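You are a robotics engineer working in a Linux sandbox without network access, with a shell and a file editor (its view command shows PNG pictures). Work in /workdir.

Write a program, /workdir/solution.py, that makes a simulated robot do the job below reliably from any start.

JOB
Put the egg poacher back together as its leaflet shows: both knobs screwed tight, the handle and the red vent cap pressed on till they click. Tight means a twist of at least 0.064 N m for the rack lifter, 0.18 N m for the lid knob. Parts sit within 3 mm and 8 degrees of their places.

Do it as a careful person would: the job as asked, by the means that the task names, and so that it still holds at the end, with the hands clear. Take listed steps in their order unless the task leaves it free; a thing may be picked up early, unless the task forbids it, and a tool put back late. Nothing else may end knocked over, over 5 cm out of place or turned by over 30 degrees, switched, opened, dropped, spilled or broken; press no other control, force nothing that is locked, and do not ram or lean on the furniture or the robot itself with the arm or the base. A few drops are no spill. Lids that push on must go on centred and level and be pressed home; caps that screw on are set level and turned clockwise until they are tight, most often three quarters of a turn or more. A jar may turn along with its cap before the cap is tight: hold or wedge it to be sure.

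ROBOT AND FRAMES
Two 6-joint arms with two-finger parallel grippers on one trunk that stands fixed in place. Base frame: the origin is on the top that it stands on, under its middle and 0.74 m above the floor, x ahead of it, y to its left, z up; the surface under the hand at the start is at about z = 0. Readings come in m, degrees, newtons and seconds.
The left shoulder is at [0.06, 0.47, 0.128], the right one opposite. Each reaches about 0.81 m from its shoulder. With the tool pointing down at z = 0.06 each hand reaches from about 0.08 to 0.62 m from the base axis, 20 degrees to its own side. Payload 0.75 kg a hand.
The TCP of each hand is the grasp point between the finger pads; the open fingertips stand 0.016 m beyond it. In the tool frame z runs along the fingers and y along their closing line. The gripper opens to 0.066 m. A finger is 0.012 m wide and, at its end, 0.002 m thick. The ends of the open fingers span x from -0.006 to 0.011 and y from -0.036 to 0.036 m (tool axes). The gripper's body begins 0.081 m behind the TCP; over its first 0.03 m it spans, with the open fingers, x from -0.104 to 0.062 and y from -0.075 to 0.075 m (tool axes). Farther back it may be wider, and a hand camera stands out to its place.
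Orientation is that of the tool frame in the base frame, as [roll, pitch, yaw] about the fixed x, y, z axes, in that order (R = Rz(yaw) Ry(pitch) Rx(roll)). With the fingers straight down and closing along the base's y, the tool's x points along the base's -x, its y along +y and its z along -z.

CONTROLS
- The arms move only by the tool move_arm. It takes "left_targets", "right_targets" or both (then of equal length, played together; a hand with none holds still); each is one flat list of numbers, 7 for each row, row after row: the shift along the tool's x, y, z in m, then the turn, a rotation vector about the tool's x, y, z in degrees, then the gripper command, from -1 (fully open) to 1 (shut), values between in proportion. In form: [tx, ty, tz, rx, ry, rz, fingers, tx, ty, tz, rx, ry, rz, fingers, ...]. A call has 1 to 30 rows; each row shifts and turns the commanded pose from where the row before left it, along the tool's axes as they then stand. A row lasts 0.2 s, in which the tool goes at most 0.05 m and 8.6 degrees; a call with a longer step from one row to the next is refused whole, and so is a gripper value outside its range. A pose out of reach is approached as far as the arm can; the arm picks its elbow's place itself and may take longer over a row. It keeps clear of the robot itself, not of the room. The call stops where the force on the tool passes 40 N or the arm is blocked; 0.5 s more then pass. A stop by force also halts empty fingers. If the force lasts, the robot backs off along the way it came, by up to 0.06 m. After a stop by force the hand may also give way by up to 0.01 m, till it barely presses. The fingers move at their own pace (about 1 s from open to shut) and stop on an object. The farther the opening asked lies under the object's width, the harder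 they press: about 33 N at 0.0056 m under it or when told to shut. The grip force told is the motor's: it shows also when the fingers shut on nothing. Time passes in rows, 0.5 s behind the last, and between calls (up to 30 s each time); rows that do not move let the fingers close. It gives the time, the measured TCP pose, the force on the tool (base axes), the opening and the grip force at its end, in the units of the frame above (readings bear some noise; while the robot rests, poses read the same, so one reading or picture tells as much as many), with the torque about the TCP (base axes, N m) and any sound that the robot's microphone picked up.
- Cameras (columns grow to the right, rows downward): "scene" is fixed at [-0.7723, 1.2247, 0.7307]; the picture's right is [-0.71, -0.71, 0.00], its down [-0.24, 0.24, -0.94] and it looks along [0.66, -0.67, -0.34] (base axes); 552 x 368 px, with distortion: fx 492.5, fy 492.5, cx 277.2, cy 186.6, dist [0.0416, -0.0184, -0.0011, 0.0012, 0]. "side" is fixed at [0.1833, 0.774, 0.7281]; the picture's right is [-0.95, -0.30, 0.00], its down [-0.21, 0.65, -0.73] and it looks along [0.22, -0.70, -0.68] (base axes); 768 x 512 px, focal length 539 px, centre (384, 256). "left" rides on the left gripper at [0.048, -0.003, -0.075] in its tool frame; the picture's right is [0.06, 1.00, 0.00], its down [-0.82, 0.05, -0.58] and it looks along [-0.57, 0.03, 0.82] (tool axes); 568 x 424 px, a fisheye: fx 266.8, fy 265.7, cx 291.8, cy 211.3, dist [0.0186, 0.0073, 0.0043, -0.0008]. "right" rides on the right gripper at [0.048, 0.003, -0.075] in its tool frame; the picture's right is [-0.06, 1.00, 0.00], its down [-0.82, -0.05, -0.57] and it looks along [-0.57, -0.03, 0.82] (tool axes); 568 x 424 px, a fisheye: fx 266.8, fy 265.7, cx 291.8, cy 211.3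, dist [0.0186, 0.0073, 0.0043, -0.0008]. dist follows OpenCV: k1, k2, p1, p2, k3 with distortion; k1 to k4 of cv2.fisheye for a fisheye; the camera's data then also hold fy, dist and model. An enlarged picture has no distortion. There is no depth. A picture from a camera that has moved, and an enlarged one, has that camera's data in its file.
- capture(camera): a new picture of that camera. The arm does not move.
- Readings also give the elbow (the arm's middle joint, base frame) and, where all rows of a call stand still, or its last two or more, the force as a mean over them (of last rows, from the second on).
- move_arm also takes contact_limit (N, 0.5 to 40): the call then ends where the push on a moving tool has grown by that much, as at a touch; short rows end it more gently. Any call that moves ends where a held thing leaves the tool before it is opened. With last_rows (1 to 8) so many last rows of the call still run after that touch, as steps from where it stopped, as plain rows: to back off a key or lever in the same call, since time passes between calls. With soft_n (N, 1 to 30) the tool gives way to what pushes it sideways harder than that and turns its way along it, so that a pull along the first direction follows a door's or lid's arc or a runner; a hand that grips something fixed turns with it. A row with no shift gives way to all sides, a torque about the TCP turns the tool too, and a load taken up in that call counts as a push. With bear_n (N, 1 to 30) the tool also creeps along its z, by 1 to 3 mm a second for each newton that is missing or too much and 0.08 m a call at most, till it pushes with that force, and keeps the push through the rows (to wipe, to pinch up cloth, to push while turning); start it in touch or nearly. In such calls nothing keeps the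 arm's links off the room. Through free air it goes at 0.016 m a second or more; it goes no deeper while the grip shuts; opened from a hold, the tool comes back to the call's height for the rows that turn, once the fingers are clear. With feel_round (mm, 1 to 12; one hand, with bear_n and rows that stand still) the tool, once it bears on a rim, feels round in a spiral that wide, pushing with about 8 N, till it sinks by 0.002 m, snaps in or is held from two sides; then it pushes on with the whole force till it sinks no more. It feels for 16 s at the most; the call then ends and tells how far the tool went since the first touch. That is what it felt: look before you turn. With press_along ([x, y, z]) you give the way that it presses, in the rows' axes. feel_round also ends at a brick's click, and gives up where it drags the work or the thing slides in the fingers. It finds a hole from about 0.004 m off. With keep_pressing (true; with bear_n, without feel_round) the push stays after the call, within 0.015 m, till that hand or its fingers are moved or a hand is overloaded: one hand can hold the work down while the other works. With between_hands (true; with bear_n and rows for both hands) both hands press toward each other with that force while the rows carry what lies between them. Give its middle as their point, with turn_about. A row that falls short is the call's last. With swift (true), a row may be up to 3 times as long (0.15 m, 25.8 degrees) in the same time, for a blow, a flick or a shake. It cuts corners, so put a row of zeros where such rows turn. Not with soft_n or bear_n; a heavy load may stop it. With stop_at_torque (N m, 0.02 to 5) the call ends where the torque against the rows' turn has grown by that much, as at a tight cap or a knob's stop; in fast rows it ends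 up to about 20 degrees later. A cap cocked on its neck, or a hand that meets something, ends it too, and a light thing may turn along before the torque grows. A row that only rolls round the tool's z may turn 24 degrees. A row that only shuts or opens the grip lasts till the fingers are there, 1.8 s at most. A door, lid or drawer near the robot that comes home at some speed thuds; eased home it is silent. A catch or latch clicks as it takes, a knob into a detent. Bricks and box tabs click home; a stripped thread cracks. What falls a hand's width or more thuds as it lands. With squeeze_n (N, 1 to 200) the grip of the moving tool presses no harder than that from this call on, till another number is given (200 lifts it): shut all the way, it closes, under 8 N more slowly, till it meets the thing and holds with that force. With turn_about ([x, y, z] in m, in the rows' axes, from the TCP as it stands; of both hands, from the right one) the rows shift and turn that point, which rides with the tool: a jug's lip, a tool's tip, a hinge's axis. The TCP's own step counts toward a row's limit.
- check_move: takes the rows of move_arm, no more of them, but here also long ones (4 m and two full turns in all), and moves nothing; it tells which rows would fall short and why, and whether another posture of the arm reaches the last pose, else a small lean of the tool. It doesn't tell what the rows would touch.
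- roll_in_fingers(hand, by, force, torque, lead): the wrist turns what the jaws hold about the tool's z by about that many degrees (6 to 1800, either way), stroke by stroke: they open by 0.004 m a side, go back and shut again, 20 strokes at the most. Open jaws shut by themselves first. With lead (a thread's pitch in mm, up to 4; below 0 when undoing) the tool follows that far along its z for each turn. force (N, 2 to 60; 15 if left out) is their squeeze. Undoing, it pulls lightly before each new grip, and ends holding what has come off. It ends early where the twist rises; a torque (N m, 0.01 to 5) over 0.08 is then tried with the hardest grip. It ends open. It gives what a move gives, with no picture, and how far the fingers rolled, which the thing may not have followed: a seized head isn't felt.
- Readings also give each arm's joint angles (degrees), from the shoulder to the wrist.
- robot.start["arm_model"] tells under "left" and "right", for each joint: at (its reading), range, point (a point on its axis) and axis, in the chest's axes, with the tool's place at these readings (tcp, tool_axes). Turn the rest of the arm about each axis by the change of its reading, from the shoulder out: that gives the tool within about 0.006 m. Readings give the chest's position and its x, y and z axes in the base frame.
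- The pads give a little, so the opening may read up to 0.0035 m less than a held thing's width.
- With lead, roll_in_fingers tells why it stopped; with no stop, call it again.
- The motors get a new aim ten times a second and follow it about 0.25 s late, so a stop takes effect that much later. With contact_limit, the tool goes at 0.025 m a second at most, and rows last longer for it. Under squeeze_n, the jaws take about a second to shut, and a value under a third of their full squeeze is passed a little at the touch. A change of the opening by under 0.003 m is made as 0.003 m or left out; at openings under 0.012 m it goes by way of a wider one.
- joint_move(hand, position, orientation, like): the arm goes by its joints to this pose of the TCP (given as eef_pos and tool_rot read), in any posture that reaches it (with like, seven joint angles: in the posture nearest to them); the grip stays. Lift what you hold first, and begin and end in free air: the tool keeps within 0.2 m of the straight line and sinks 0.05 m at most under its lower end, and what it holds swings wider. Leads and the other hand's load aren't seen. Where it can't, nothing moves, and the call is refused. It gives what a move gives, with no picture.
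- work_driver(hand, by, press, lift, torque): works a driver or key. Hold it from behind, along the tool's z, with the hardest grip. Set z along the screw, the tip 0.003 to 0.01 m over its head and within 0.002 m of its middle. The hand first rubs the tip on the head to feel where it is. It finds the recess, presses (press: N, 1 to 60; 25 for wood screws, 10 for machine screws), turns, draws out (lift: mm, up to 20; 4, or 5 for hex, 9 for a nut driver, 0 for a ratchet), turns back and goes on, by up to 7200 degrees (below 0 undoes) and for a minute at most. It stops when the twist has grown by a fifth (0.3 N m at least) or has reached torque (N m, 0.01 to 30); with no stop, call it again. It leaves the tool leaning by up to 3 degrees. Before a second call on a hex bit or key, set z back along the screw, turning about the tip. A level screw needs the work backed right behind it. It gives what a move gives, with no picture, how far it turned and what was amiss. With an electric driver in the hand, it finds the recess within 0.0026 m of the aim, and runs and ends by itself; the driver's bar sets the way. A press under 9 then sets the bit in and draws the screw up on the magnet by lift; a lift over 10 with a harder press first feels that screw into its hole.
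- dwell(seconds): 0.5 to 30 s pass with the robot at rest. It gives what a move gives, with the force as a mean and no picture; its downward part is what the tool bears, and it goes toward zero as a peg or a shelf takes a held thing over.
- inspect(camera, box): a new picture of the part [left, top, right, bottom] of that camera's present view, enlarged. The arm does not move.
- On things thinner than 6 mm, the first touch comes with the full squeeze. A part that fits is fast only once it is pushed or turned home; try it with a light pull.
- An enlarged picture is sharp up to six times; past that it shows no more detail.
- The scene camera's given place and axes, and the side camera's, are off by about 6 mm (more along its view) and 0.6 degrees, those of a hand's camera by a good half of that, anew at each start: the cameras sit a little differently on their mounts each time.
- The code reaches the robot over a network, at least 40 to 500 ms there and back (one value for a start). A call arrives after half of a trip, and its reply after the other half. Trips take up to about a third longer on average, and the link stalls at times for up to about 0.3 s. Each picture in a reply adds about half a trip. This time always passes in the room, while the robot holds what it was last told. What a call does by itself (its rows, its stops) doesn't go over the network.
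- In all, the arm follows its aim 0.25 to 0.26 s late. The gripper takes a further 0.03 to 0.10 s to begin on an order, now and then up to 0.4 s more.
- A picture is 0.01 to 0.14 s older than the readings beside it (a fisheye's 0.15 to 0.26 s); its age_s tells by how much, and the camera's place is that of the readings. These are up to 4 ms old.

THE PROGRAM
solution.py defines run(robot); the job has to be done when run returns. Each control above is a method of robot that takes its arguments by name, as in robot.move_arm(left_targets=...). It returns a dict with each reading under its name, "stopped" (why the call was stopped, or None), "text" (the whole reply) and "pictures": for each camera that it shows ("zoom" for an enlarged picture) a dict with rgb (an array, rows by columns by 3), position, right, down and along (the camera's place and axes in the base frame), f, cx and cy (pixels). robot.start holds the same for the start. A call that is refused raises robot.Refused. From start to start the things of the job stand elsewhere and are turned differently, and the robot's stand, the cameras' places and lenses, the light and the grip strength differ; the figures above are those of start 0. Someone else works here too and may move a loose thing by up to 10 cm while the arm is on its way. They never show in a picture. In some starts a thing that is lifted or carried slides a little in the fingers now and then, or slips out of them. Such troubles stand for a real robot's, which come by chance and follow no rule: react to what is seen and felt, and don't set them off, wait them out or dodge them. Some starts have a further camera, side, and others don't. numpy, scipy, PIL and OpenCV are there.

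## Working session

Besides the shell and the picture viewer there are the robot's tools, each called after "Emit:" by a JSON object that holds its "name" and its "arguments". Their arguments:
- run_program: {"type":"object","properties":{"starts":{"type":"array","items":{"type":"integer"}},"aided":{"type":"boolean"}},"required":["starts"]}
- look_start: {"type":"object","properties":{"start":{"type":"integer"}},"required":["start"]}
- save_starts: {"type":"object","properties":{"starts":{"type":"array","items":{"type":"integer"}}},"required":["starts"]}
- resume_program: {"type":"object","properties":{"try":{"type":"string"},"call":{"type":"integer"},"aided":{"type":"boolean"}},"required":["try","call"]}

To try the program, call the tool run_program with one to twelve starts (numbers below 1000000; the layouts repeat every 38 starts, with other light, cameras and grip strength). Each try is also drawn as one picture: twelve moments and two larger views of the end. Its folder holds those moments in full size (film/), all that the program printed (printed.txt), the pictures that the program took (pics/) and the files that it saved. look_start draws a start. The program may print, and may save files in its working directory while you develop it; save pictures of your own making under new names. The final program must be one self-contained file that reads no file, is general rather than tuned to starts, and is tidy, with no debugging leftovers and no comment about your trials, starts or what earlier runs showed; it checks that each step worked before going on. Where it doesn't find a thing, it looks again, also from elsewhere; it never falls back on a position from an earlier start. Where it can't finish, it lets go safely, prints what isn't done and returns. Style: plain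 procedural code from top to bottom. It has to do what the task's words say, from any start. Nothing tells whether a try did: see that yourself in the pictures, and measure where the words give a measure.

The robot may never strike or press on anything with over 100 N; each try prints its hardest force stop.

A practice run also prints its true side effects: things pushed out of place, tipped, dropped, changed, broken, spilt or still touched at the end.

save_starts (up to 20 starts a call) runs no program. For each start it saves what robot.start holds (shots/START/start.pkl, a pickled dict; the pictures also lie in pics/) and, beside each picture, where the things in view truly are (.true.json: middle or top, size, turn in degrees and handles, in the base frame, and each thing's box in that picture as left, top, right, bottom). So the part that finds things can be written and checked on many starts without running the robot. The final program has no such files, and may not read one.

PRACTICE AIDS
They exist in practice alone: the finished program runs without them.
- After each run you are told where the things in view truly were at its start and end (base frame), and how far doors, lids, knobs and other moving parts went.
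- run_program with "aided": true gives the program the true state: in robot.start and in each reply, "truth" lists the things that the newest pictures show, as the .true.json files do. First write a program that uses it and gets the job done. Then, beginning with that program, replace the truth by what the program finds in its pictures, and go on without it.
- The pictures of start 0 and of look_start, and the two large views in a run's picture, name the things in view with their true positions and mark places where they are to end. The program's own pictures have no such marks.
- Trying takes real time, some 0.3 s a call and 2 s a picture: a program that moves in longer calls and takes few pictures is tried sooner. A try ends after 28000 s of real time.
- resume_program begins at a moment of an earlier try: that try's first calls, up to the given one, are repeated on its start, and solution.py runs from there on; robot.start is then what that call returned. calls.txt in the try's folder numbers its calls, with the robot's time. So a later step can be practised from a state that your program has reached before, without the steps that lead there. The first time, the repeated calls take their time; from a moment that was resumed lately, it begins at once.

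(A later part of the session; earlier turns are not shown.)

```bash
cd /workdir && cat src/10_head.py src/20_motion.py src/25_shapes.py
```

```text
"""Assembles the egg poacher in the order of its leaflet.

Lengths are in m and angles in radians.  A pose is a 4 x 4 matrix.  The arms' readings are
corrected by a calibration made at the start, so all poses here are true base-frame poses.
"""
from types import SimpleNamespace

import cv2
import numpy as np
from scipy.spatial.transform import Rotation

MM = 0.001
DEG = np.pi / 180
HANDS = ("right", "left")
SHOULDER = {"left": np.array([0.06, 0.47, 0.128]), "right": np.array([0.06, -0.47, 0.128])}
UPPER_ARM, FOREARM, WRIST_TO_TCP = 0.30585, 0.3, 0.1998
FULL_OPENING = 0.066
TIP = 0.016                     # the fingertips lie this far beyond the TCP

state = SimpleNamespace()


class Trouble(Exception):
    """A step did not work; the message says what was found."""


# ---------------------------------------------------------------- poses and kinematics

def shift(x, y=0.0, z=0.0):
    pose = np.eye(4)
    pose[:3, 3] = x if np.ndim(x) else (x, y, z)
    return pose


def turn(x, y=0.0, z=0.0):
    """The pose of a rotation vector."""
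    pose = np.eye(4)
    pose[:3, :3] = cv2.Rodrigues(np.array(x if np.ndim(x) else (x, y, z), float))[0]
    return pose


def spin(angle):
    return turn(0, 0, angle)


def inverse(pose):
    return np.linalg.inv(pose)


def place_of(pose):
    return pose[:3, 3].copy()


def apply(pose, points):
    return np.asarray(points) @ pose[:3, :3].T + pose[:3, 3]


def rotation_vector(pose):
    return Rotation.from_matrix(pose[:3, :3]).as_rotvec()


def wrap(angle, period=2 * np.pi):
    return (angle + period / 2) % period - period / 2


def bearing(vector):
    return np.arctan2(vector[1], vector[0])


def heading(angle):
    return np.array([np.cos(angle), np.sin(angle), 0.0])


def norm(vector):
    return np.linalg.norm(vector, axis=-1)


def first(items):
    return items[0]


def tilt_onto(axis):
    """The rotation vector that takes +z to this unit vector by the shortest way."""
    side = np.array([-axis[1], axis[0], 0.0])
    if norm(side) < 1e-9:
        return np.array([0.0, 0.0 if axis[2] > 0 else np.pi, 0.0])
    return side / norm(side) * np.arctan2(norm(side), axis[2])


def tilt_of(pose):
    return norm(tilt_onto(pose[:3, 2]))


def yaw_of(pose):
    return bearing((turn(-tilt_onto(pose[:3, 2])) @ pose)[:3, 0])


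def levelled(pose):
    return shift(place_of(pose)) @ spin(yaw_of(pose))


DOWN = turn(0, np.pi, 0)


def tool_at(place, yaw, lean=0.0):
    """Fingers down, the camera looking toward yaw; lean swings the fingertips that way."""
    return shift(place) @ spin(yaw) @ turn(0, -lean, 0) @ DOWN


def forward(hand, q):
    return (shift(SHOULDER[hand]) @ spin(q[0]) @ turn(0, q[1], 0) @ shift(0, 0, UPPER_ARM)
            @ turn(0, q[2], 0) @ shift(0, 0, FOREARM) @ spin(q[3]) @ turn(0, q[4], 0)
            @ spin(q[5]) @ shift(0, 0, WRIST_TO_TCP))


def wrist_from_shoulder(hand, pose):
    return place_of(pose) - WRIST_TO_TCP * pose[:3, 2] - SHOULDER[hand]


def joints_for(hand, pose):
    wrist = wrist_from_shoulder(hand, pose)
    span = np.clip(norm(wrist), 0.05, UPPER_ARM + FOREARM - 1e-5)
    lift = np.arccos((UPPER_ARM ** 2 + span ** 2 - FOREARM ** 2) / (2 * UPPER_ARM * span))
    elbow = np.arccos((span ** 2 - UPPER_ARM ** 2 - FOREARM ** 2) / (2 * UPPER_ARM * FOREARM))
    shoulder = np.arctan2(norm(wrist[:2]), wrist[2]) - lift
    rest = (spin(bearing(wrist)) @ turn(0, shoulder + elbow, 0)).T @ pose
    return np.array([bearing(wrist), shoulder, elbow, bearing(rest[:3, 2]),
                     np.arccos(np.clip(rest[2, 2], -1, 1)), np.arctan2(rest[2, 1], -rest[2, 0])])


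def with_offsets(hand, pose, offsets):
    """Where the tool gets to from this pose if each joint turns on by its offset."""
    q = joints_for(hand, pose)
    return forward(hand, q + offsets) @ inverse(forward(hand, q)) @ pose


def read_pose(reply, hand):
    pose = shift(reply[hand + "_eef_pos"])
    pose[:3, :3] = Rotation.from_euler("xyz", reply[hand + "_tool_rot"], degrees=True).as_matrix()
    return pose


def tool(hand):
    return with_offsets(hand, read_pose(state.reply, hand), state.arm[hand].offsets)


def opening(hand):
    return state.reply[hand + "_width"]


# ---------------------------------------------------------------- moving

def play(hand, rows, **options):
    """Plays rows of a pose step (tool axes) and a gripper command; tells whether all of them ran."""
    rows = [[*step[:3, 3], *rotation_vector(step) / DEG, grip] for step, grip in rows]
    for start in range(0, len(rows), 30):
        flat = [float(value) for row in rows[start:start + 30] for value in row]
        state.reply = state.robot.move_arm(**{hand + "_targets": flat}, **options)
        state.heard += str(state.reply.get("heard") or "")
        if state.load and opening(hand) < max(state.grasp.width - 6 * MM, 1 * MM):
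            lost, state.load = state.load, None
            set_pose(lost, tool(hand) @ state.in_hand)
            raise Trouble(f"the {lost.kind} slipped out of the fingers")
        if state.reply["stopped"]:
            return False
    return True


def send(hand, steps, **options):
    return play(hand, [(step, state.arm[hand].grip) for step in steps], **options)


def polar(hand, pose):
    """A pose as bearing, distance and height from the shoulder, lean and wrist roll."""
    out = place_of(pose) - SHOULDER[hand]
    local = spin(-bearing(out)) @ pose @ DOWN
    return np.array([bearing(out), norm(out[:2]), out[2], *tilt_onto(local[:3, 2])[:2], yaw_of(local)])


def from_polar(hand, p):
    return (shift(SHOULDER[hand]) @ spin(p[0]) @ shift(p[1], 0, p[2])
            @ turn(p[3], p[4], 0) @ spin(p[5]) @ DOWN)


def steps_to(hand, goal, pace):
    """The steps to a pose; they swing round the shoulder and never cross the wrist's stop."""
    a = polar(hand, read_pose(state.reply, hand))
    b = polar(hand, with_offsets(hand, goal, -state.arm[hand].offsets))
    d = b - a
    length = norm(np.array([d[0] * max(a[1], b[1]), d[1], d[2]]))
    angle = norm(np.array([d[3], d[4], abs(d[0] + d[5])])) + abs(d[0]) * norm(b[3:5])
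    count = int(max(length / pace, angle / (7.5 * DEG))) + 1
    path = [from_polar(hand, a + d * k / count) for k in range(count + 1)]
    return [inverse(here) @ there for here, there in zip(path, path[1:])]


def move(hand, goal, within=5 * MM, pace=0.04, tries=4):
    """Goes to a pose, making up for the joints' friction till the tool is near enough."""
    for _ in range(tries):
        if not send(hand, steps_to(hand, goal, pace)):
            raise Trouble(f"the {hand} arm was stopped: {state.reply['stopped']}")
        miss = inverse(goal) @ tool(hand)
        if norm(place_of(miss)) < within and norm(rotation_vector(miss)) < 1.5 * DEG:
            break


def nudge(hand, by, rotate=(0, 0, 0), rows=1, **options):
    """Shifts and turns the tool a little (base axes); tells whether that ran to its end."""
    axes = tool(hand)[:3, :3].T
    step = shift(axes @ by / rows) @ turn(axes @ rotate / rows)
    return send(hand, [step] * rows, **options)


def grip_for(width):
    return max(1 - 2 * width / FULL_OPENING, -1.0)


def set_fingers(hand, width):
    state.arm[hand].grip = grip_for(width)
    send(hand, [np.eye(4)] * 2)


def correction(hand, goal):
    """The shift and the turn (base axes) that the tool lacks to this pose."""
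    now = tool(hand)
    return place_of(goal) - place_of(now), rotation_vector(goal @ inverse(now))


def centre_on(hand, goal, within=0.5 * MM, tries=6):
    """Brings the tool onto the vertical through the goal; its height may drift."""
    for _ in range(tries):
        by, rotate = correction(hand, goal)
        if norm(by[:2]) < within and norm(rotate) < 1.2 * DEG:
            break
        nudge(hand, by * [0.7, 0.7, 0], 0.4 * rotate)


def sink_to(hand, goal, short=1.2 * MM, most=25):
    """Lowers the tool to the goal in small corrected steps; tells whether it got that low."""
    stuck = 0.0
    for _ in range(most):
        by, rotate = correction(hand, goal)
        if by[2] > -short:
            return True
        if stuck > 0.016 or state.reply[hand + "_wrist_force"][2] > 18:
            return False
        drop = min(0.012, max(2 * MM, -0.5 * by[2]))
        if not nudge(hand, by * [0.6, 0.6, 0] - [0, 0, drop], 0.3 * rotate, rows=2):
            return False
        sunk = correction(hand, goal)[0][2] - by[2]
        stuck = stuck + drop - sunk if sunk < 0.3 * drop else 0.0
    return False


def relax(hand):
    """Takes back the push that the soft arm has stored, so that it stays put when it lets go."""
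    for _ in range(5):
        push = state.reply[hand + "_wrist_force"][2]
        if push < 2.0:
            break
        nudge(hand, np.array([0, 0, min(0.65 * MM * push, 0.012)]))


def wrist_roll(hand):
    return joints_for(hand, read_pose(state.reply, hand))[5]


def roll_to(hand, angle, pace, **options):
    """Rolls the wrist alone; clockwise from above is toward larger angles."""
    way = angle - wrist_roll(hand)
    count = int(abs(way) / pace) + 1
    return send(hand, [spin(way / count)] * count, **options)


# ---------------------------------------------------------------- what things look like (in mm)

DARK = -np.ones(3) / np.sqrt(3)
REDDISH = np.array([1.0, -1.0, 0.0])
TEAL = np.array([-1.0, 0.5, 0.5])
ANY_YAW = np.arange(24) * 15 * DEG


def round_solid(*rings, sides=36, at=(0, 0)):
    """The convex solid round circles given as (radius, height)."""
    angle = np.arange(sides) * 2 * np.pi / sides
    return MM * np.vstack([np.c_[at[0] + r * np.cos(angle), at[1] + r * np.sin(angle),
                                 np.full(sides, z)] for r, z in rings])


def box_solid(xs, ys, zs):
    return MM * np.array([(x, y, z) for x in xs for y in ys for z in zs], float)


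def rounded_box(x, y, z, radius):
    corners = []
    for up in np.linspace(0, np.pi / 2, 4):
        for side in np.linspace(0, np.pi / 2, 4):
            a, b, c = radius * (1 - np.r_[np.cos(up) * heading(side)[:2], np.sin(up)])
            corners.append(box_solid((a - x, x - a), (b - y, y - b), (c, z - c)))
    return np.vstack(corners)


def circle(radius, height, count, at=(0, 0), facing=1):
    """An edge as points and tangents, and whether it shows from above (1), below (-1) or as an outline (0)."""
    angle = np.arange(count) * 2 * np.pi / count
    return (round_solid((radius, height), sides=count, at=at),
            np.c_[-np.sin(angle), np.cos(angle), np.zeros(count)], facing)


def polyline(corners, spacing, facing=1):
    points, tangents = [], []
    for a, b in zip(np.array(corners[:-1], float), np.array(corners[1:], float)):
        count = max(1, round(norm(b - a) / spacing))
        points += [a + (b - a) * (k + 0.5) / count for k in range(count)]
        tangents += [(b - a) / norm(b - a)] * count
    return MM * np.array(points), np.array(tangents), facing


def make_shape(solids=(), lines=(), tint=None, spacing=1.0, faint=0.12, rough=0.0):
    """Convex solids that give the outline, further edges, and the colour inside the outline."""
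    return SimpleNamespace(solids=solids, lines=lines, tint=tint, spacing=spacing * MM, faint=faint, rough=rough * MM)


def finger_solids(width):
    tip = [(9.0, -0.1, 16), (9.0, 1.6, 16), (-1.2, -0.1, 16), (-1.2, 1.6, 16),
           (19.7, 27, -40), (19.7, 0, -40), (-23, 0, -40), (-23, 27, -40)]
    root = box_solid((-45, 21), (6, 70), (-62, -27))
    return [(solid + [0, width / 2, 0]) * [1, side, 1]
            for solid in (MM * np.array(tip), root) for side in (1, -1)]


def fingertip_shape(width):
    corners = np.array([(13.9, 13.3, -10), (8.95, 1.53, 16), (8.95, -0.13, 16), (-1.15, -0.13, 16),
                        (-10.25, 2.44, -10)]) + [0, width / MM / 2, 0]
    return make_shape(lines=[polyline(corners[::-side] * [1, side, 1], 0.5, 0) for side in (1, -1)], tint=DARK)


BOARD_TOP = 0.012
BOARD = make_shape([box_solid((-175, 175), (-440, 440), (0, 12))], tint=REDDISH, spacing=8, faint=0.06)
HOLES = [(35.35 * a, 35.35 * b) for a, b in ((1, 1), (-1, 1), (-1, -1), (1, -1))]

# A part's frame has its origin at its foot, on its axis.
SHAPES = {
    "pan": make_shape(lines=[circle(98, 58, 200), circle(95, 58, 200)]),
    "rack": make_shape([round_solid((3, 8), (3, 18), (2.1, 19))], [circle(92.8, 8, 200)], spacing=0.5),
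    "lid": make_shape([round_solid((3, 23), (3, 39), (2.1, 40))],
                      [circle(99.1, 9, 200), circle(88.1, 11, 200)], spacing=0.5),
    "cup": make_shape([round_solid((21, 0), (29, 25.7), sides=48), round_solid((34.6, 25.7), (34.6, 27), sides=60)],
                      [circle(28.3, 27, 100)], TEAL, 1.5),
    "handle": make_shape([rounded_box(74.4, 11.8, 17.6, 3.8)], tint=DARK, spacing=1.5),
    "lifter": make_shape([round_solid((6.9, 0), (6.9, 12)), round_solid((10.4, 12), (10.4, 22), (9, 24.3))],
                         tint=DARK, spacing=0.7, rough=0.9),
    "knob": make_shape([round_solid((10.5, 0), (10.5, 11)),
                        round_solid((10.5, 11), (18.6, 16.6), (18.6, 25.8), (15.7, 29.3))], tint=DARK, rough=1.5),
    "guard": make_shape([round_solid((22, 0), (22, 8), sides=60)], [circle(3.6, 8, 24)], DARK),
    "cap": make_shape([round_solid((7.4, 0), (7.4, 14.4))], [circle(3.2, 0, 30, facing=-1)], REDDISH, 0.7),
}

# What shows how a part is turned about its axis.
KEYS = {
    "pan": make_shape([box_solid((110, 126), (-2.5, 2.5), (36, 48))],
                      [polyline([(101, -12, 35.6), (131, -12, 35.6), (131, 12, 35.6), (101, 12, 35.6)], 0.7)]),
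    "rack": make_shape(lines=[circle(30.6, 8, 80, at) for at in HOLES]),
    "lid": make_shape([round_solid((3, 24.6), (3, 31), (2, 32.5), at=(0, 46))], [circle(6, 24.6, 50, (0, 46))],
                      spacing=0.5),
    "cup": make_shape([box_solid((30.6, 33.5), (-7, 7), (27, 43))]),
    "handle": make_shape(lines=[polyline([(x, y, 17.6) for x, y in ((-69, -3), (-52, -3), (-52, 3), (-69, 3), (-69, -3))], 0.7),
                                circle(3.8, 17.6, 34, (61.6, 0))]),
}
KEY_YAWS = {"pan": np.arange(0, 360, 2.5), "rack": np.arange(0, 90, 5), "lid": np.arange(0, 360, 4),
            "cup": np.arange(0, 360, 8), "handle": np.array([0, 180])}

# The room that a part takes, as convex solids.
BULK = {kind: [*shape.solids, *KEYS.get(kind, make_shape()).solids] for kind, shape in SHAPES.items()}
BULK["pan"] += [round_solid((96, 0), (96, 2)), box_solid((98, 131), (-12, 12), (30, 36))]
BULK["pan"] += [apply(spin(yaw), box_solid((95, 98), (-13, 13), (0, 58))) for yaw in ANY_YAW]
BULK["rack"] += [round_solid((93, 0), (93, 8))]
BULK["lid"] += [round_solid((r, 0), (r, z)) for r, z in ((99, 11), (80, 16), (65, 20), (50, 22))]
POINTS = {kind: np.vstack(solids) for kind, solids in BULK.items()}
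MIDDLE = {kind: np.array([0, 0, points[:, 2].max() / 2]) for kind, points in POINTS.items()}
RADIUS = {kind: norm(points - MIDDLE[kind]).max() for kind, points in POINTS.items()}
STEEL = ("pan", "lid", "rack")
ROUND = ("lifter", "knob", "guard", "cap")


# ---------------------------------------------------------------- the things on the table

CELL = 0.002
CORNER = np.array([-0.15, -0.65])


def make_thing(kind, pose):
    """A part; its base is the part that it has been fitted to."""
    return SimpleNamespace(kind=kind, pose=pose, base=None)


def among(thing, things):
    return any(thing is other for other in things)


def the(kind):
    return next(thing for thing in state.things if thing.kind == kind)


def loose(kind=None):
    return [thing for thing in state.things
            if thing.base is None and thing.kind != "pan" and kind in (None, thing.kind)]


def fitted_to(base):
    return [thing for thing in state.things if thing.base is base]


def middle_of(thing):
    return apply(thing.pose, MIDDLE[thing.kind])


def set_pose(thing, pose):
    """Notes where a part is now; what is fitted to it goes along."""
    for other in fitted_to(thing):
        set_pose(other, pose @ inverse(thing.pose) @ other.pose)
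    thing.pose = pose


def cells_of(points):
    return (np.asarray(points)[..., :2] - CORNER) / CELL


def height_map(without=(), margin=0.0, extra=()):
    """How high the board, the robot's feet, the leaflets and the parts stand, widened by the margin."""
    heights = np.zeros((650, 450), np.float32)
    solids = [apply(thing.pose, solid) for thing in [*state.things, *extra]
              if not among(thing, [*without, state.load]) for solid in BULK[thing.kind]]
    solids += [round_solid((42, 100)), round_solid((20, 900)), apply(state.board, BOARD.solids[0])]
    solids += [round_solid((95, 60), at=place[:2] / MM) for place in SHOULDER.values()]
    solids += [apply(state.board, box_solid((x, 500), (-500, 500), (2 * (x - 185),))) for x in range(200, 320, 10)]
    for solid in sorted(solids, key=lambda solid: solid[:, 2].max()):
        border = cv2.convexHull(np.round(cells_of(solid)).astype(np.int32))
        cv2.fillConvexPoly(heights, border, float(solid[:, 2].max()))
    return cv2.dilate(heights, disc(margin / CELL))


def disc(radius):
    size = 2 * round(radius) + 1
    return cv2.getStructuringElement(cv2.MORPH_ELLIPSE, (size, size))


def height_at(heights, points):
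    u, v = np.moveaxis(np.round(cells_of(points)).astype(int), -1, 0)
    return heights[np.clip(v, 0, heights.shape[0] - 1), np.clip(u, 0, heights.shape[1] - 1)]


def in_sight(heights, eye, points):
    """Which points nothing hides from this eye."""
    way = (eye - points) / norm(eye - points)[:, None]
    steps = MM * np.r_[4:40:3, 40:120:5][:, None]
    ray = points[:, None] + steps * way[:, None]
    return (ray[..., 2] > height_at(heights, ray) - 1.5 * MM).all(1)
```

```bash
cd /workdir && cat src/30_vision.py src/40_calib.py
```

```text
# ---------------------------------------------------------------- pictures

def to_pixels(view, points):
    """Camera-frame points to pixels."""
    x, y, z = np.moveaxis(points, -1, 0)
    if view.dist is None:
        scale = 1 / np.maximum(z, 1e-3)
    else:
        radius = np.hypot(x, y) + 1e-12
        angle = np.arctan2(radius, z)
        scale = angle * np.polyval([*view.dist[::-1], 1], angle ** 2) / radius
    return np.stack([x * scale, y * scale], -1) * view.focal + view.centre


def make_view(hand, picture, width):
    camera = shift(picture["position"])
    axes = np.c_[picture["right"], picture["down"], picture["along"]]
    camera[:3, :3] = Rotation.from_matrix(axes).as_matrix()
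    return SimpleNamespace(
        hand=hand, heights=None, read_camera=camera, width=width, rgb=picture["rgb"], dist=picture.get("dist"),
        focal=np.array([picture["f"], picture.get("fy", picture["f"])]),
        centre=np.array([picture["cx"], picture["cy"]]),
        image=cv2.GaussianBlur(np.sqrt(picture["rgb"].astype(np.float32) + 8), (0, 0), 0.7))


def locate_view(view):
    """Gives a view its true poses and the mask of what the fingers and the lens leave free."""
    arm = state.arm[view.hand]
    view.tool = with_offsets(view.hand, view.read_camera @ inverse(arm.read_mount), arm.offsets)
    view.camera = view.tool @ arm.mount
    hidden = paint(view, finger_solids(view.width), inverse(arm.mount))
    if view.dist is not None:
        v, u = np.indices(hidden.shape)
        hidden[np.hypot(u - view.centre[0], v - view.centre[1]) > 1.07 * view.focal[0]] = 1
    margin = 2 * int(view.focal[0] * 0.008) + 1
    view.free = cv2.dilate(hidden, np.ones((margin, margin), np.uint8)) == 0
    view.free[[0, 1, -2, -1]] = view.free[:, [0, 1, -2, -1]] = False
    return view


def past_load(view):
    """The view without what the part in the fingers covers; the lid is seen through."""
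    solids = [] if state.load.kind == "lid" else BULK[state.load.kind]
    hidden = paint(view, solids, inverse(state.arm[view.hand].mount) @ state.in_hand)
    return SimpleNamespace(**{**vars(view), "free": view.free & (cv2.dilate(hidden, disc(5)) == 0)})


def settle():
    """A picture is older than the readings beside it, so the arm has to have stood for a while."""
    state.reply = state.robot.dwell(seconds=0.5)


def look(hand):
    """A new wide picture."""
    settle()
    picture = state.robot.capture(camera=hand)["pictures"][hand]
    return locate_view(make_view(hand, picture, opening(hand)))


def look_at(hand, place, radius):
    """A new enlarged picture of a ball round this place."""
    settle()
    arm = state.arm[hand]
    seen = apply(inverse(tool(hand) @ arm.mount), place)
    height, width = arm.lens.rgb.shape[:2]
    half = np.clip(arm.lens.focal[0] * np.arctan(radius / norm(seen)), 35, 190)
    u, v = np.clip(to_pixels(arm.lens, seen), half, [width - half, height - half])
    box = [round(float(edge)) for edge in (u - half, v - half, u + half, v + half)]
    picture = state.robot.inspect(camera=hand, box=box)["pictures"]["zoom"]
    return locate_view(make_view(hand, picture, opening(hand)))


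def sample(image, pixels):
    pixels = pixels.astype(np.float32)
    return cv2.remap(image, pixels[..., 0], pixels[..., 1], cv2.INTER_LINEAR,
                     borderMode=cv2.BORDER_REPLICATE)


def is_free(view, pixels):
    u = np.clip(np.round(pixels[..., 0]), 0, view.free.shape[1] - 1).astype(int)
    v = np.clip(np.round(pixels[..., 1]), 0, view.free.shape[0] - 1).astype(int)
    return view.free[v, u]


def hull(points):
    """The indices of a convex solid's outline, clockwise on the picture (camera-frame points)."""
    flat = points[:, :2] / np.maximum(points[:, 2:], 2 * MM)
    return cv2.convexHull(flat.astype(np.float32), returnPoints=False)[:, 0], flat


def paint(view, solids, pose):
    """The mask of convex solids that lie at this pose in the camera's frame."""
    mask = np.zeros(view.rgb.shape[:2], np.uint8)
    for solid in solids:
        points = apply(pose, solid)
        corners = points[hull(points)[0]]
        along = np.linspace(0, 1, 6, endpoint=False)[:, None, None]
        border = (corners + along * (np.roll(corners, -1, 0) - corners)).swapaxes(0, 1)
        pixels = np.clip(to_pixels(view, border.reshape(-1, 3)), -4000, 4000)
        cv2.fillPoly(mask, [np.round(pixels * 8).astype(np.int32)], 1, shift=3)
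    return mask


def outline(shape, pose):
    """Points and tangents on a shape's edges as a camera sees them, and which are its outline."""
    points, tangents = [np.zeros((0, 3))], [np.zeros((0, 3))]
    hulls = [hull(apply(pose, solid)) for solid in shape.solids]
    for solid, (order, _) in zip(shape.solids, hulls):
        corners = solid[np.r_[order, order[0]]]
        run = np.r_[0, np.cumsum(norm(np.diff(corners, axis=0)))]
        at = np.arange(shape.spacing / 2, run[-1], shape.spacing)
        edge = np.searchsorted(run, at) - 1
        way = (corners[edge + 1] - corners[edge]) / np.diff(run)[edge, None]
        spots = corners[edge] + way * (at - run[edge])[:, None]
        seen = apply(pose, spots)
        keep = seen[:, 2] > 0.02
        for other, (border, flat) in zip(shape.solids, hulls):
            if other is not solid:
                side = np.roll(flat[border], -1, 0) - flat[border]
                gap = (seen[:, :2] / seen[:, 2:])[:, None] - flat[border]
                depth = (side[:, 0] * gap[..., 1] - side[:, 1] * gap[..., 0]) / (norm(side) + 1e-12)
                keep &= depth.min(1) < -0.001
        points.append(spots[keep])
        tangents.append(way[keep])
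    outer = [np.ones(sum(map(len, points)), bool)]
    eye = place_of(inverse(pose))
    lines = [line for line in shape.lines if line[2] * (eye[2] - line[0][0, 2]) >= 0]
    return (np.vstack(points + [line[0] for line in lines]), np.vstack(tangents + [line[1] for line in lines]),
            np.concatenate(outer + [np.full(len(line[0]), line[2] == 0) for line in lines]))


def find_edges(view, shape, pose, window):
    """Seeks the picture's edges across a shape's edges, up to window (m) away from them."""
    points, tangents, outer = outline(shape, pose)
    seen = apply(pose, points)
    pixels = to_pixels(view, seen)
    keep = is_free(view, pixels) & (seen[:, 2] > 0.02)
    if view.heights is not None:
        keep &= in_sight(view.heights, place_of(view.camera), apply(view.camera, seen))
    if not keep.any():
        return None
    points, pixels, outer, seen = points[keep], pixels[keep], outer[keep], seen[keep]
    along = to_pixels(view, apply(pose, points + 1e-4 * tangents[keep])) - pixels
    along /= norm(along)[:, None] + 1e-12
    across = np.c_[along[:, 1], -along[:, 0]]
    reach = max(1.5, max(window, shape.rough) * view.focal[0] / np.median(norm(seen)))
    stride = max(0.5, reach / 16)
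    offsets = np.arange(-reach - 2 * stride, reach + 2.1 * stride, stride)
    spots = pixels[:, None] + offsets[:, None] * across[:, None]
    profile = sum(sample(view.image, spots + side * along[:, None]) for side in (-2, 0, 2)) / 3
    fall = (profile[:, :-2] - profile[:, 2:]) / np.sqrt(2 * stride)
    strength = norm(fall)
    if shape.tint is not None:
        strength[outer] = fall[outer] @ shape.tint
    strength *= is_free(view, spots[:, 1:-1])
    offsets = offsets[1:-1]
    before, here, after = strength[:, :-2], strength[:, 1:-1], strength[:, 2:]
    merit = np.minimum(here, 1.0) * (here > before) * (here >= after)
    best = (merit * np.exp(-(offsets[1:-1] / reach) ** 2)).argmax(1)
    a, b, c, found = (each[np.arange(len(best)), best] for each in (before, here, after, merit))
    miss = offsets[best + 1] + stride * (a - c) / (2 * np.minimum(a - 2 * b + c, -1e-6))
    return SimpleNamespace(points=points, across=across, reach=reach, miss=miss,
                           pixels=pixels + miss[:, None] * across,
                           weight=np.clip((found - shape.faint) / shape.faint, 0, 1))


def fit(sights, spread, windows):
    """Fits parameters, zero to begin with and known to within spread, to the pictures' edges.

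    sights(x) lists each view with a shape and that shape's pose in the camera's frame.
    Returns the parameters and the share of the edges in sight that were found in their place.
    """
    spread = np.array(spread, float)
    x, share = np.zeros(len(spread)), 0.0
    for window in windows:
        now = sights(x * spread)
        nearby = [sights((x + 1e-3 * unit) * spread) for unit in np.eye(len(x))]
        slopes, misses, weights = [np.zeros((0, len(x)))], [np.zeros(0)], [np.zeros(0)]
        for k, (view, shape, pose) in enumerate(now):
            edges = find_edges(view, shape, pose, window)
            if edges is None:
                continue
            pixels = to_pixels(view, np.array(
                [apply(each[k][2], edges.points) for each in [now] + nearby]))
            slopes.append(((pixels[1:] - pixels[0]) * edges.across).sum(2).T * 3e3 / edges.reach)
            misses.append(3 * edges.miss / edges.reach)
            weights.append(edges.weight)
        slope, miss, weight = np.vstack(slopes), np.concatenate(misses), np.concatenate(weights)
        step = np.zeros(len(x))
        for _ in range(6):
            trust = 0.3 * weight / (1 + (miss - slope @ step) ** 2) ** 2
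            step = np.linalg.solve(slope.T * trust @ slope + np.eye(len(x)),
                                   slope.T * trust @ miss - x)
        x += step
        share = np.sum((abs(miss - slope @ step) < 1.5) * (weight > 0.3)) / max(len(miss), 25)
    return x * spread, share


def displaced(pose, x, about):
    """A pose shifted by x[:3] and turned about a point by x[3:6] (base axes)."""
    return shift(about + x[:3]) @ turn(x[3:6]) @ shift(-about) @ pose


def windows_from(widest, narrowest=0.7 * MM):
    count = int(np.log(widest / narrowest) / np.log(1.5)) + 2
    return np.geomspace(widest, narrowest, count)


def screened(views, *things):
    """The views that show the first part, knowing what the parts not named hide of it."""
    heights = height_map(things)
    points = apply(things[0].pose, POINTS[things[0].kind][::7])
    return [SimpleNamespace(**{**vars(view), "heights": heights}) for view in views
            if is_free(view, to_pixels(view, apply(inverse(view.camera), points))).mean() > 0.1]


def layers_of(thing):
    """The shapes that show where a part is, its own outline first, each with the part it is of."""
    layers = [(SHAPES[other.kind], other) for other in fitted_to(thing) if other.kind not in STEEL]
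    if not layers and thing.kind in KEYS:
        layers = [(KEYS[thing.kind], thing)]
    return [(SHAPES[thing.kind], thing)] + layers


def refit(thing, views, side=5 * MM, height=1 * MM, tilt=0.3 * DEG, yaw=4 * DEG):
    """Refines a part's pose, which is known that well; returns the share of its edges found."""
    layers = [(view, shape, inverse(view.camera), owner.pose)
              for shape, owner in layers_of(thing) for view in screened(views, owner)]
    about = middle_of(thing)

    def sights(x):
        change = displaced(np.eye(4), x, about)
        return [(view, shape, camera @ change @ pose) for view, shape, camera, pose in layers]

    x, share = fit(sights, [side, side, height, tilt, tilt, yaw], windows_from(2.2 * side))
    set_pose(thing, displaced(thing.pose, x, about))
    return share


# ---------------------------------------------------------------- calibration

SURVEY = [(0.30, 0.07, 0.22, 0), (0.30, 0.07, 0.22, 90), (0.27, 0.16, 0.26, 180), (0.17, 0.12, 0.24, 45),
          (0.25, 0.20, 0.25, -90), (0.39, 0.25, 0.24, 0), (0.37, 0.40, 0.23, 90)]
SIDE = {"left": 1, "right": -1}


def begin(robot):
    state.robot, state.reply, state.arm = robot, robot.start, {}
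    for hand in HANDS:
        lens = make_view(hand, robot.start["pictures"][hand], opening(hand))
        mount = inverse(read_pose(robot.start, hand)) @ lens.read_camera
        fingers = cv2.erode(paint(lens, finger_solids(lens.width)[::2], inverse(mount)), disc(8))
        colours = cv2.blur(lens.rgb, (5, 5))[(fingers > 0) & (lens.rgb.max(2) > 15)] + 3.0
        state.arm[hand] = SimpleNamespace(offsets=np.zeros(6), grip=-1.0, lens=lens, read_mount=mount,
                                          mount=mount, cast=np.median(greenness(colours)))
    state.board, state.things, state.reserved = shift(0.35, 0, 0), [], []
    state.working, state.load, state.heard = None, None, ""


def survey_pose(hand, x, y, z, yaw):
    return tool_at((x, SIDE[hand] * y, z), -SIDE[hand] * yaw * DEG)


def park(hand):
    move(hand, survey_pose(hand, *SURVEY[-1]), tries=1)


def survey(hand):
    """Wide pictures of this arm's half of the table; the arm ends parked."""
    views = []
    for stop in SURVEY:
        move(hand, survey_pose(hand, *stop), tries=1)
        views.append(look(hand))
    return views


def calibrate_mount(hand, views):
    """Finds where the camera sits on the hand from the fingertips in the mean of its views."""
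    arm, shape = state.arm[hand], fingertip_shape(views[0].width)
    blend = SimpleNamespace(**{**vars(views[0]), "image": np.mean([view.image for view in views], 0),
                               "free": np.ones_like(views[0].free)})

    def trial(start):
        x, share = fit(lambda x: [(blend, shape, inverse(shift(start + x) @ arm.read_mount))],
                       [4 * MM] * 3, windows_from(7 * MM))
        return share, shift(start + x) @ arm.read_mount

    arm.mount = max(map(trial, box_solid(*[(0, -5, 5)] * 3)), key=first)[1]
    return blend, shape


def calibrate_joints(views, fingers):
    """Fits the joints' zero errors, the cameras' mounts and the board's pose to the pictures."""
    read_tools = [view.read_camera @ inverse(state.arm[view.hand].read_mount) for view in views]

    def unpack(x):
        arms = {hand: (part[:6], displaced(state.arm[hand].mount, part[6:], np.array([0, 0, TIP])))
                for hand, part in zip(HANDS, (x[:12], x[12:24]))}
        return arms, state.board @ shift(x[24], x[25]) @ spin(x[26])

    def sights(x):
        arms, board = unpack(x)
        cameras = [with_offsets(view.hand, read, arms[view.hand][0]) @ arms[view.hand][1]
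                   for view, read in zip(views, read_tools)]
        return ([(view, BOARD, inverse(camera) @ board) for view, camera in zip(views, cameras)]
                + [(view, shape, inverse(arms[view.hand][1])) for view, shape in fingers])

    arm_spread = [*DEG * np.array([1, 0.7, 0.7, 3, 3, 3]), *[0.3 * MM] * 3, *[0.4 * DEG] * 3]
    x, share = fit(sights, [*arm_spread, *arm_spread, 0.02, 0.04, 2 * DEG], windows_from(0.07, 1.5 * MM))
    return (share, *unpack(x))


def calibrate():
    """Surveys the table with both hands, calibrates on the pictures and returns them."""
    park("left")
    views, fingers = [], []
    for hand in HANDS:
        wide = survey(hand)
        fingers.append(calibrate_mount(hand, wide))
        views += [locate_view(view) for view in wide]
    share, arms, state.board = calibrate_joints(views, fingers)
    for hand in HANDS:
        state.arm[hand].offsets, state.arm[hand].mount = arms[hand]
    return [locate_view(view) for view in views]
```

```bash
cd /workdir && cat src/45_find.py src/50_plan.py
```

```text
# ---------------------------------------------------------------- finding the parts

STEP = 0.003
GRID = np.stack(np.meshgrid(np.arange(-0.03, 0.6, STEP), np.arange(-0.6, 0.6, STEP), [0.0]), -1)[:, :, 0]
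# Where a part is sought: the height of a level cut through it, and its radius there (mm).
CUTS = {"pan": (58, 96.5), "lid": (10, 99), "rack": (8, 93), "cup": (25, 34), "cap": (8, 7.5),
        "handle": (10, 12), "guard": (6, 22), "knob": (20, 18.5), "lifter": (15, 10)}


def greenness(rgb):
    return rgb[..., 1] / np.sqrt(rgb[..., 0] * rgb[..., 2])


def colour_match(view, kind):
    """How much each pixel has the colour of this kind of part, from 0 to 1."""
    rgb = cv2.GaussianBlur(view.rgb.astype(np.float32), (0, 0), 0.8) + 3
    red, green, blue = np.moveaxis(rgb, -1, 0)
    teal = np.clip(((green + blue) / (2 * red) - 1.2) / 0.2, 0, 1)
    if kind == "cup":
        return teal
    if kind == "cap":
        return np.clip((red / green - 1.7) / 0.4, 0, 1)
    light = rgb.max(2)
    size = round(0.27 * view.focal[0])
    ground = cv2.morphologyEx(light, cv2.MORPH_CLOSE, np.ones((size, size), np.uint8))
    grey = np.clip((1.08 - greenness(rgb) / state.arm[view.hand].cast) / 0.04, 0, 1)
    return np.clip((np.log(ground / light) - 0.5) / 0.35, 0, 1) * (1 - teal) * grey


def edge_ways(image):
    """Each pixel's edge as a complex number: its strength, up to 1, and twice its direction."""
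    slope = cv2.Sobel(image, cv2.CV_32F, 1, 0) + 1j * cv2.Sobel(image, cv2.CV_32F, 0, 1)
    square = (slope ** 2).sum(2)
    return square / (abs(square) + 6)


def seen_from_above(views, kind, heights, level):
    """What the views show, on average, on a cut at these heights over the table, and where they do."""
    points = GRID.copy()
    points[..., 2] = level
    total, count = 0, np.zeros(GRID.shape[:2], np.float32)
    for view in views:
        eye = place_of(view.camera)
        pixels = to_pixels(view, apply(inverse(view.camera), points))
        shown = is_free(view, pixels) & (norm(points - eye) < 2.2 * (eye[2] - level))
        shown[shown] = in_sight(heights, eye, points[shown])
        if kind in STEEL:
            shown = cv2.erode(shown.astype(np.uint8), disc(1)) > 0
            total = total + shown * edge_ways(sample(view.image, pixels))
        else:
            total = total + shown * sample(colour_match(view, kind), pixels)
        count += shown
    return total / np.maximum(count, 1), (count > 0).astype(np.float32)


def mean_under(kernel, values, known):
    total = cv2.filter2D(values.astype(np.float32), -1, kernel.astype(np.float32))
    weight = cv2.filter2D(known, -1, abs(kernel).astype(np.float32))
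    return total / np.maximum(weight, 0.6 * abs(kernel).sum())


def candidates(kind, views, without=None, count=3):
    """The likeliest upright poses of such a part, each with a score up to 1."""
    cut, radius = MM * np.array(CUTS[kind])
    heights = height_map([without], margin=4 * MM)
    support = np.full(GRID.shape[:2], BOARD_TOP) if kind in STEEL else height_at(heights, GRID)
    values, known = seen_from_above(views, kind, heights, support + cut)
    for thing in state.things:
        if thing is not without and thing.kind not in STEEL and kind not in STEEL:
            corners = (apply(thing.pose, POINTS[thing.kind]) - GRID[0, 0])[:, :2] / STEP
            border = cv2.convexHull(np.round(corners).astype(np.int32))
            cv2.fillConvexPoly(known, border, 0)
            cv2.polylines(known, [border], True, 0, 3)
    spot = STEP * (np.arange(-36, 37) + 1j * np.arange(-36, 37)[:, None])
    yaws, scores = np.arange(0, 180, 5) * DEG if kind == "handle" else [0], []
    for yaw in yaws:
        if kind in STEEL:
            ring = np.exp(-((abs(spot) - radius) / (2.5 * MM)) ** 2)
            way = np.exp(2j * np.angle(spot))
            scores.append(0.64 * (mean_under(ring * way.real, values.real, known)
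                                  + mean_under(ring * way.imag, values.imag, known)))
        else:
            local = spot * np.exp(-1j * yaw)
            half = 0.063 * (kind == "handle")
            beyond = abs(local - np.clip(local.real, -half, half)) - radius
            scores.append(mean_under(1.0 * (beyond < 0), values * known, known)
                          - mean_under(1.0 * (abs(beyond - 6 * MM) < 3 * MM), values * known, known))
    score, found = np.max(scores, 0) * (height_at(height_map(state.things), GRID) < 0.02), []
    for _ in range(count):
        at = np.unravel_index(score.argmax(), score.shape)
        yaw = yaws[np.argmax([each[at] for each in scores])]
        found.append((score[at], shift(GRID[at] + [0, 0, support[at]]) @ spin(yaw)))
        score[norm(GRID - GRID[at]) < min(2 * radius, 0.04)] = 0
    return found


def edge_hits(views, shape, pose, window):
    """For each edge point of a shape at this pose, how well the pictures bear it out, from 0 to 1."""
    found = [find_edges(view, shape, inverse(view.camera) @ pose, window) for view in views]
    return np.concatenate([[]] + [edges.weight * np.exp(-(edges.miss / edges.reach) ** 2) for edges in found if edges])


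def share_of(hits):
    return hits.sum() / max(len(hits), 25)


def fit_shape(views, kind, pose, spread, windows):
    """A part's refined pose; spread is how well its x and y, z, tilt and yaw are known."""
    side, height, tilt, yaw = spread
    about = apply(pose, MIDDLE[kind])
    x, _ = fit(lambda x: [(v, SHAPES[kind], inverse(v.camera) @ displaced(pose, x, about)) for v in views],
               [side, side, height, tilt, tilt, yaw], windows)
    return displaced(pose, x, about)


def find_yaw(thing, views):
    """Turns a part's pose about its axis till what lies off that axis agrees with the pictures."""
    keys = [(shape, inverse(thing.pose) @ owner.pose) for shape, owner in layers_of(thing)[1:]]
    views = screened(views, thing, *fitted_to(thing))

    def score(pose, window):
        return share_of(np.concatenate([edge_hits(views, shape, pose @ seat, window) for shape, seat in keys]))

    def refined(pose):
        x, _ = fit(lambda x: [(view, shape, inverse(view.camera) @ pose @ shift(x[1:]) @ spin(x[0]) @ seat)
                              for view in views for shape, seat in keys],
                   [3 * DEG, 0.5 * MM, 0.5 * MM, 0.5 * MM], windows_from(4 * MM))
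        return score(pose @ shift(x[1:]) @ spin(x[0]), 0.8 * MM), pose @ spin(x[0])

    poses = sorted((thing.pose @ spin(yaw * DEG) for yaw in KEY_YAWS[thing.kind]), key=lambda pose: -score(pose, 2.5 * MM))
    share, pose = max(map(refined, poses[:6]), key=first)
    set_pose(thing, pose)
    return share


def ranked_candidates(kind, views, without=None):
    """The likeliest poses of such a part in wide pictures, best first, each with a score up to 2."""
    ranked = []
    for score, pose in candidates(kind, views, without):
        shown = screened(views, make_thing(kind, pose), without)
        pose = fit_shape(shown, kind, pose, (4 * MM, 1 * MM, 0.3 * DEG, 6 * DEG), windows_from(7 * MM, 2 * MM))
        ranked.append((score + share_of(edge_hits(shown, SHAPES[kind], pose, 2 * MM)), pose))
    return sorted(ranked, key=first, reverse=True)


def find_all(views):
    """Finds all parts in the survey's pictures, the large and plain ones first."""
    for kinds in (["pan"], ["rack", "lid"], *[["cup"]] * 4, ["cap"], ["handle"], ["guard", "knob", "lifter"]):
        kinds = list(kinds)
        while kinds:
            _, pose, kind = max(((*ranked_candidates(kind, views)[0], kind) for kind in kinds), key=first)
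            kinds.remove(kind)
            state.things.append(make_thing(kind, pose))
            if kind in ("pan", "cup"):
                find_yaw(state.things[-1], views)


# The tilts (degrees) at which a part may lie, besides upright and upside down.
TILTS = {"cup": (25, 62, 165), "lifter": (80,), "knob": (65,), "cap": (90,), "guard": (20,),
         "handle": (90,), "rack": (12,), "lid": (12,), "pan": ()}


def work_out_pose(thing, views):
    """Finds in close pictures how a part lies; returns the share of its edges that were found."""
    kind, middle = thing.kind, MIDDLE[thing.kind]
    shown = screened(views, thing)
    level = shift(middle_of(thing)) @ spin(yaw_of(thing.pose))

    def trial(rotation):
        pose = fit_shape(shown, kind, level @ turn(rotation) @ shift(-middle),
                         (5 * MM, 3 * MM, (3 if kind in STEEL else 10) * DEG, 5 * DEG), windows_from(9 * MM))
        hits = edge_hits(shown, SHAPES[kind], pose, 0.8 * MM)
        return (hits - 0.5).sum(), share_of(hits), pose

    flips = (0, np.pi) if kind in ("lifter", "knob", "cap") else (0,)
    trials = [trial((0, flip, 0)) for flip in flips]
    if max(trials, key=first)[1] < 0.8:
        trials += [trial(tilt * DEG * heading(way)) for tilt in TILTS[kind] for way in ANY_YAW[::3]]
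    _, share, pose = max(trials, key=first)
    if share < 0.45:
        return share
    if tilt_of(pose) < (2.5 if kind in STEEL else 6) * DEG:
        pose = fit_shape(shown, kind, levelled(pose), (2 * MM, 2 * MM, 0.1 * DEG, 2 * DEG), windows_from(3 * MM))
    elif kind in ROUND:
        pose = shift(place_of(pose)) @ spin(bearing(pose[:3, 2])) @ turn(0, tilt_of(pose), 0)
    set_pose(thing, pose)
    if kind in KEYS:
        find_yaw(thing, views)
    return share


# ---------------------------------------------------------------- planning a grasp

def grasps(pinches, beyond, width, yaws, leans, cost=0, drop=0, fits=True):
    """Grasps at pinch poses of a part, the fingertips that far beyond them (mm and degrees).

    The part is let go drop above its seat; a grasp that is not fit for seating only moves it.
    """
    on_tool = MM * np.array([3.5, 0, 16 - beyond])
    return [SimpleNamespace(pose=pinch @ tool_at((0, 0, 0), yaw * DEG, lean * DEG) @ shift(-on_tool), on_tool=on_tool,
                            width=width * MM, cost=cost + (lean < 0), drop=drop * MM, fits=fits)
            for pinch in pinches for yaw in yaws for lean in leans]


LEANS = (0, 10, -10, 20, -20, 30)
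ANY_LEAN = range(-170, 181, 10)
CUP_RIM = [spin(side * angle * DEG) @ shift(0.0312, 0, 0.026) @ turn(0, 13 * DEG, 0)
           for angle in range(75, 151, 15) for side in (1, -1)]
GRASPS = {
    "rack": grasps([shift(0, 0, 0.0145)], 5, 6, ANY_YAW / DEG, LEANS),
    "lid": grasps([shift(0, 0, 0.032)], 6, 6, ANY_YAW / DEG, LEANS),
    "cup": grasps([shift(0.032, 0, 0.038)], 5, 3, (90, -90), LEANS) + grasps(CUP_RIM, 3.5, 6, (90, -90), LEANS, 5, 4),
    "handle": grasps([shift(-0.057, 0, 0.01)], 6, 24, (180, 0), (0,))
    + grasps([shift(x, 0, 0.01) for x in (-0.03, 0, 0.03)], 6, 24, (180, 0), LEANS, fits=False),
    "lifter": grasps([shift(0, 0, 0.017)], 6, 21, (0,), ANY_LEAN),
    "knob": grasps([shift(0, 0, 0.021)], 6, 37, (0,), ANY_LEAN),
    "guard": grasps([shift(0, 0, 0.0055)], 3.5, 44, (0,), LEANS),
    "cap": grasps([shift(0, 0, 0.008)], 5, 15, (0,), ANY_LEAN),
}


def gap_for(grasp):
    """How wide the fingers open to go round a part."""
    return min(grasp.width + 0.014, FULL_OPENING)


def hand_points(width):
    """Points on the underside of the gripper with its fingers this wide open."""
    points = []
    for back in (0, 6, 12, 20, 30, 45, 60, 80):
        for x in np.linspace(-1.2 - 0.4 * back, 9 + 0.2 * back, 4):
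            for y in np.linspace(0, 2 + 0.47 * back, 3) + width / MM / 2:
                points += [(x, y, 16 - back), (x, -y, 16 - back)]
    points += [(x, y, -81) for x in np.linspace(-104, 62, 12) for y in np.linspace(-75, 75, 11)]
    points += [(x, y, -68) for x in (40, 60, 78) for y in (-25, 0, 25)]
    return MM * np.array(points)


def is_clear(points, heights):
    return bool((points[:, 2] > height_at(heights, points) - 1.5 * MM).all())


def strain(hand, pose):
    """What it costs the arm to stand at this pose; infinite where it can't."""
    span = norm(wrist_from_shoulder(hand, pose))
    if span > 0.601:
        return np.inf
    q = joints_for(hand, pose) - state.arm[hand].offsets
    lowest = -8 if hand == "right" else -45
    if q[1] < lowest * DEG or abs(q[5]) > 165 * DEG or not 12 * DEG < q[4] < 122 * DEG:
        return np.inf
    return (max(0, span - 0.565) / 0.015) ** 2 + (q[5] / (110 * DEG)) ** 2 + (max(0, 0.25 - span) / 0.03) ** 2


def stand(hand, grasp, poses, maps, points):
    """The least cost of holding a part at one of these poses, and that pose."""
    best = (np.inf, None)
    for pose in poses:
        at = pose @ grasp.pose
        tilt = tilt_of(at @ DOWN)
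        if tilt > 45 * DEG:
            continue
        cost = (tilt / (20 * DEG)) ** 2 + max(strain(hand, at), strain(hand, shift(0, 0, 0.04) @ at))
        for heights, fine in zip(maps, (np.inf, 5)):
            if cost < best[0] and not is_clear(apply(at, points), heights):
                cost += fine
        if cost < best[0]:
            best = (cost, pose)
    return best


def twins(kind, pose):
    """The poses in which a part looks the same."""
    return [pose @ spin(yaw) for yaw in (ANY_YAW if kind in ROUND else ANY_YAW[::6] if kind == "rack" else [0])]


def ways_to_pick(thing):
    """Each hand and grasp that can take a part as it lies, the least costly first."""
    maps = [height_map([thing], margin) for margin in (2 * MM, 6 * MM)]
    points = {grasp.width: None for grasp in GRASPS[thing.kind]}
    points = {width: hand_points(min(width + 0.014, FULL_OPENING)) for width in points}
    poses = twins(thing.kind, thing.pose) if thing.kind in ROUND else [thing.pose]
    ways = []
    for grasp in GRASPS[thing.kind]:
        for hand in HANDS:
            cost, pose = stand(hand, grasp, poses, maps, points[grasp.width])
            if pose is not None:
                ways.append(SimpleNamespace(cost=cost + grasp.cost, hand=hand, grasp=grasp, start=pose,
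                                            points=points[grasp.width]))
    return sorted(ways, key=lambda way: way.cost)


def best_way(ways, goals, maps=()):
    """Of these ways to hold a part, the best one to take it to one of the goals, or None."""
    best = None
    for way in ways:
        if best and way.cost >= best.cost:
            break
        cost, goal = stand(way.hand, way.grasp, goals, maps, way.points)
        if goal is not None and (not best or way.cost + 2 * cost < best.cost):
            best = SimpleNamespace(**{**vars(way), "cost": way.cost + 2 * cost, "goal": goal})
    return best


def free_spots(thing, shared):
    """Level places with room for a part, near and roomy ones first; shared ones suit both arms."""
    heights = height_map([thing], extra=state.reserved)
    radius = RADIUS[thing.kind]
    room = CELL * cv2.distanceTransform((heights < BOARD_TOP + 1 * MM).astype(np.uint8), cv2.DIST_L2, 5)
    edge = cv2.morphologyEx((heights > 1 * MM).astype(np.uint8), cv2.MORPH_GRADIENT, disc(1))
    level = CELL * cv2.distanceTransform(1 - edge, cv2.DIST_L2, 5)
    spots = np.array([(x, y, 0) for x in np.arange(0.11, 0.5, 0.015) for y in np.arange(-0.42, 0.42, 0.015)])
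    spots[:, 2] = height_at(heights, spots)
    spots = spots[(height_at(room, spots) > radius + 6 * MM) & (height_at(level, spots) > min(radius + 8 * MM, 0.07))]
    reach = np.array([norm((spots - shoulder)[:, :2]) for shoulder in SHOULDER.values()])
    cost = (norm(spots - place_of(thing.pose)) / 0.1 + (np.maximum(radius + 0.045 - height_at(room, spots), 0) / 0.015) ** 2
            + np.maximum((reach.max(0) if shared else reach.min(0)) - 0.52, 0) / 0.015
            + np.maximum(0.25 - reach.min(0), 0) / 0.02 + np.maximum(0.17 - norm(spots), 0) / 0.02)
    return spots[np.argsort(cost)]


def way_aside(thing, ways, shared=False):
    """A way to set a part down on a free spot, as near to upright as it can be turned, or None."""
    maps = [height_map([thing], margin) for margin in (2 * MM, 6 * MM)]
    spots = free_spots(thing, shared)
    for tilt in DEG * np.array([0, 15, 75, 105, 125]):
        if tilt > 0 and tilt > tilt_of(thing.pose) - 30 * DEG:
            break
        lying = [turn(0, tilt, 0) @ spin(yaw) for yaw in (ANY_YAW[::2] if tilt else [0])]
        rise = -apply(lying[0], POINTS[thing.kind])[:, 2].min()
        fitting = [(way, pose) for way in ways for pose in lying
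                   if tilt_of(pose @ way.grasp.pose @ DOWN) < 45 * DEG and abs((pose @ way.grasp.pose)[2, 1]) < 0.3]
        for spot in spots[:60:3] if fitting else []:
            found = [best_way([way], [shift(spot + [0, 0, rise]) @ spin(yaw) @ pose for yaw in ANY_YAW], maps)
                     for way, pose in fitting[:20]]
            if any(found):
                return min(filter(None, found), key=lambda way: way.cost)
    return None
```

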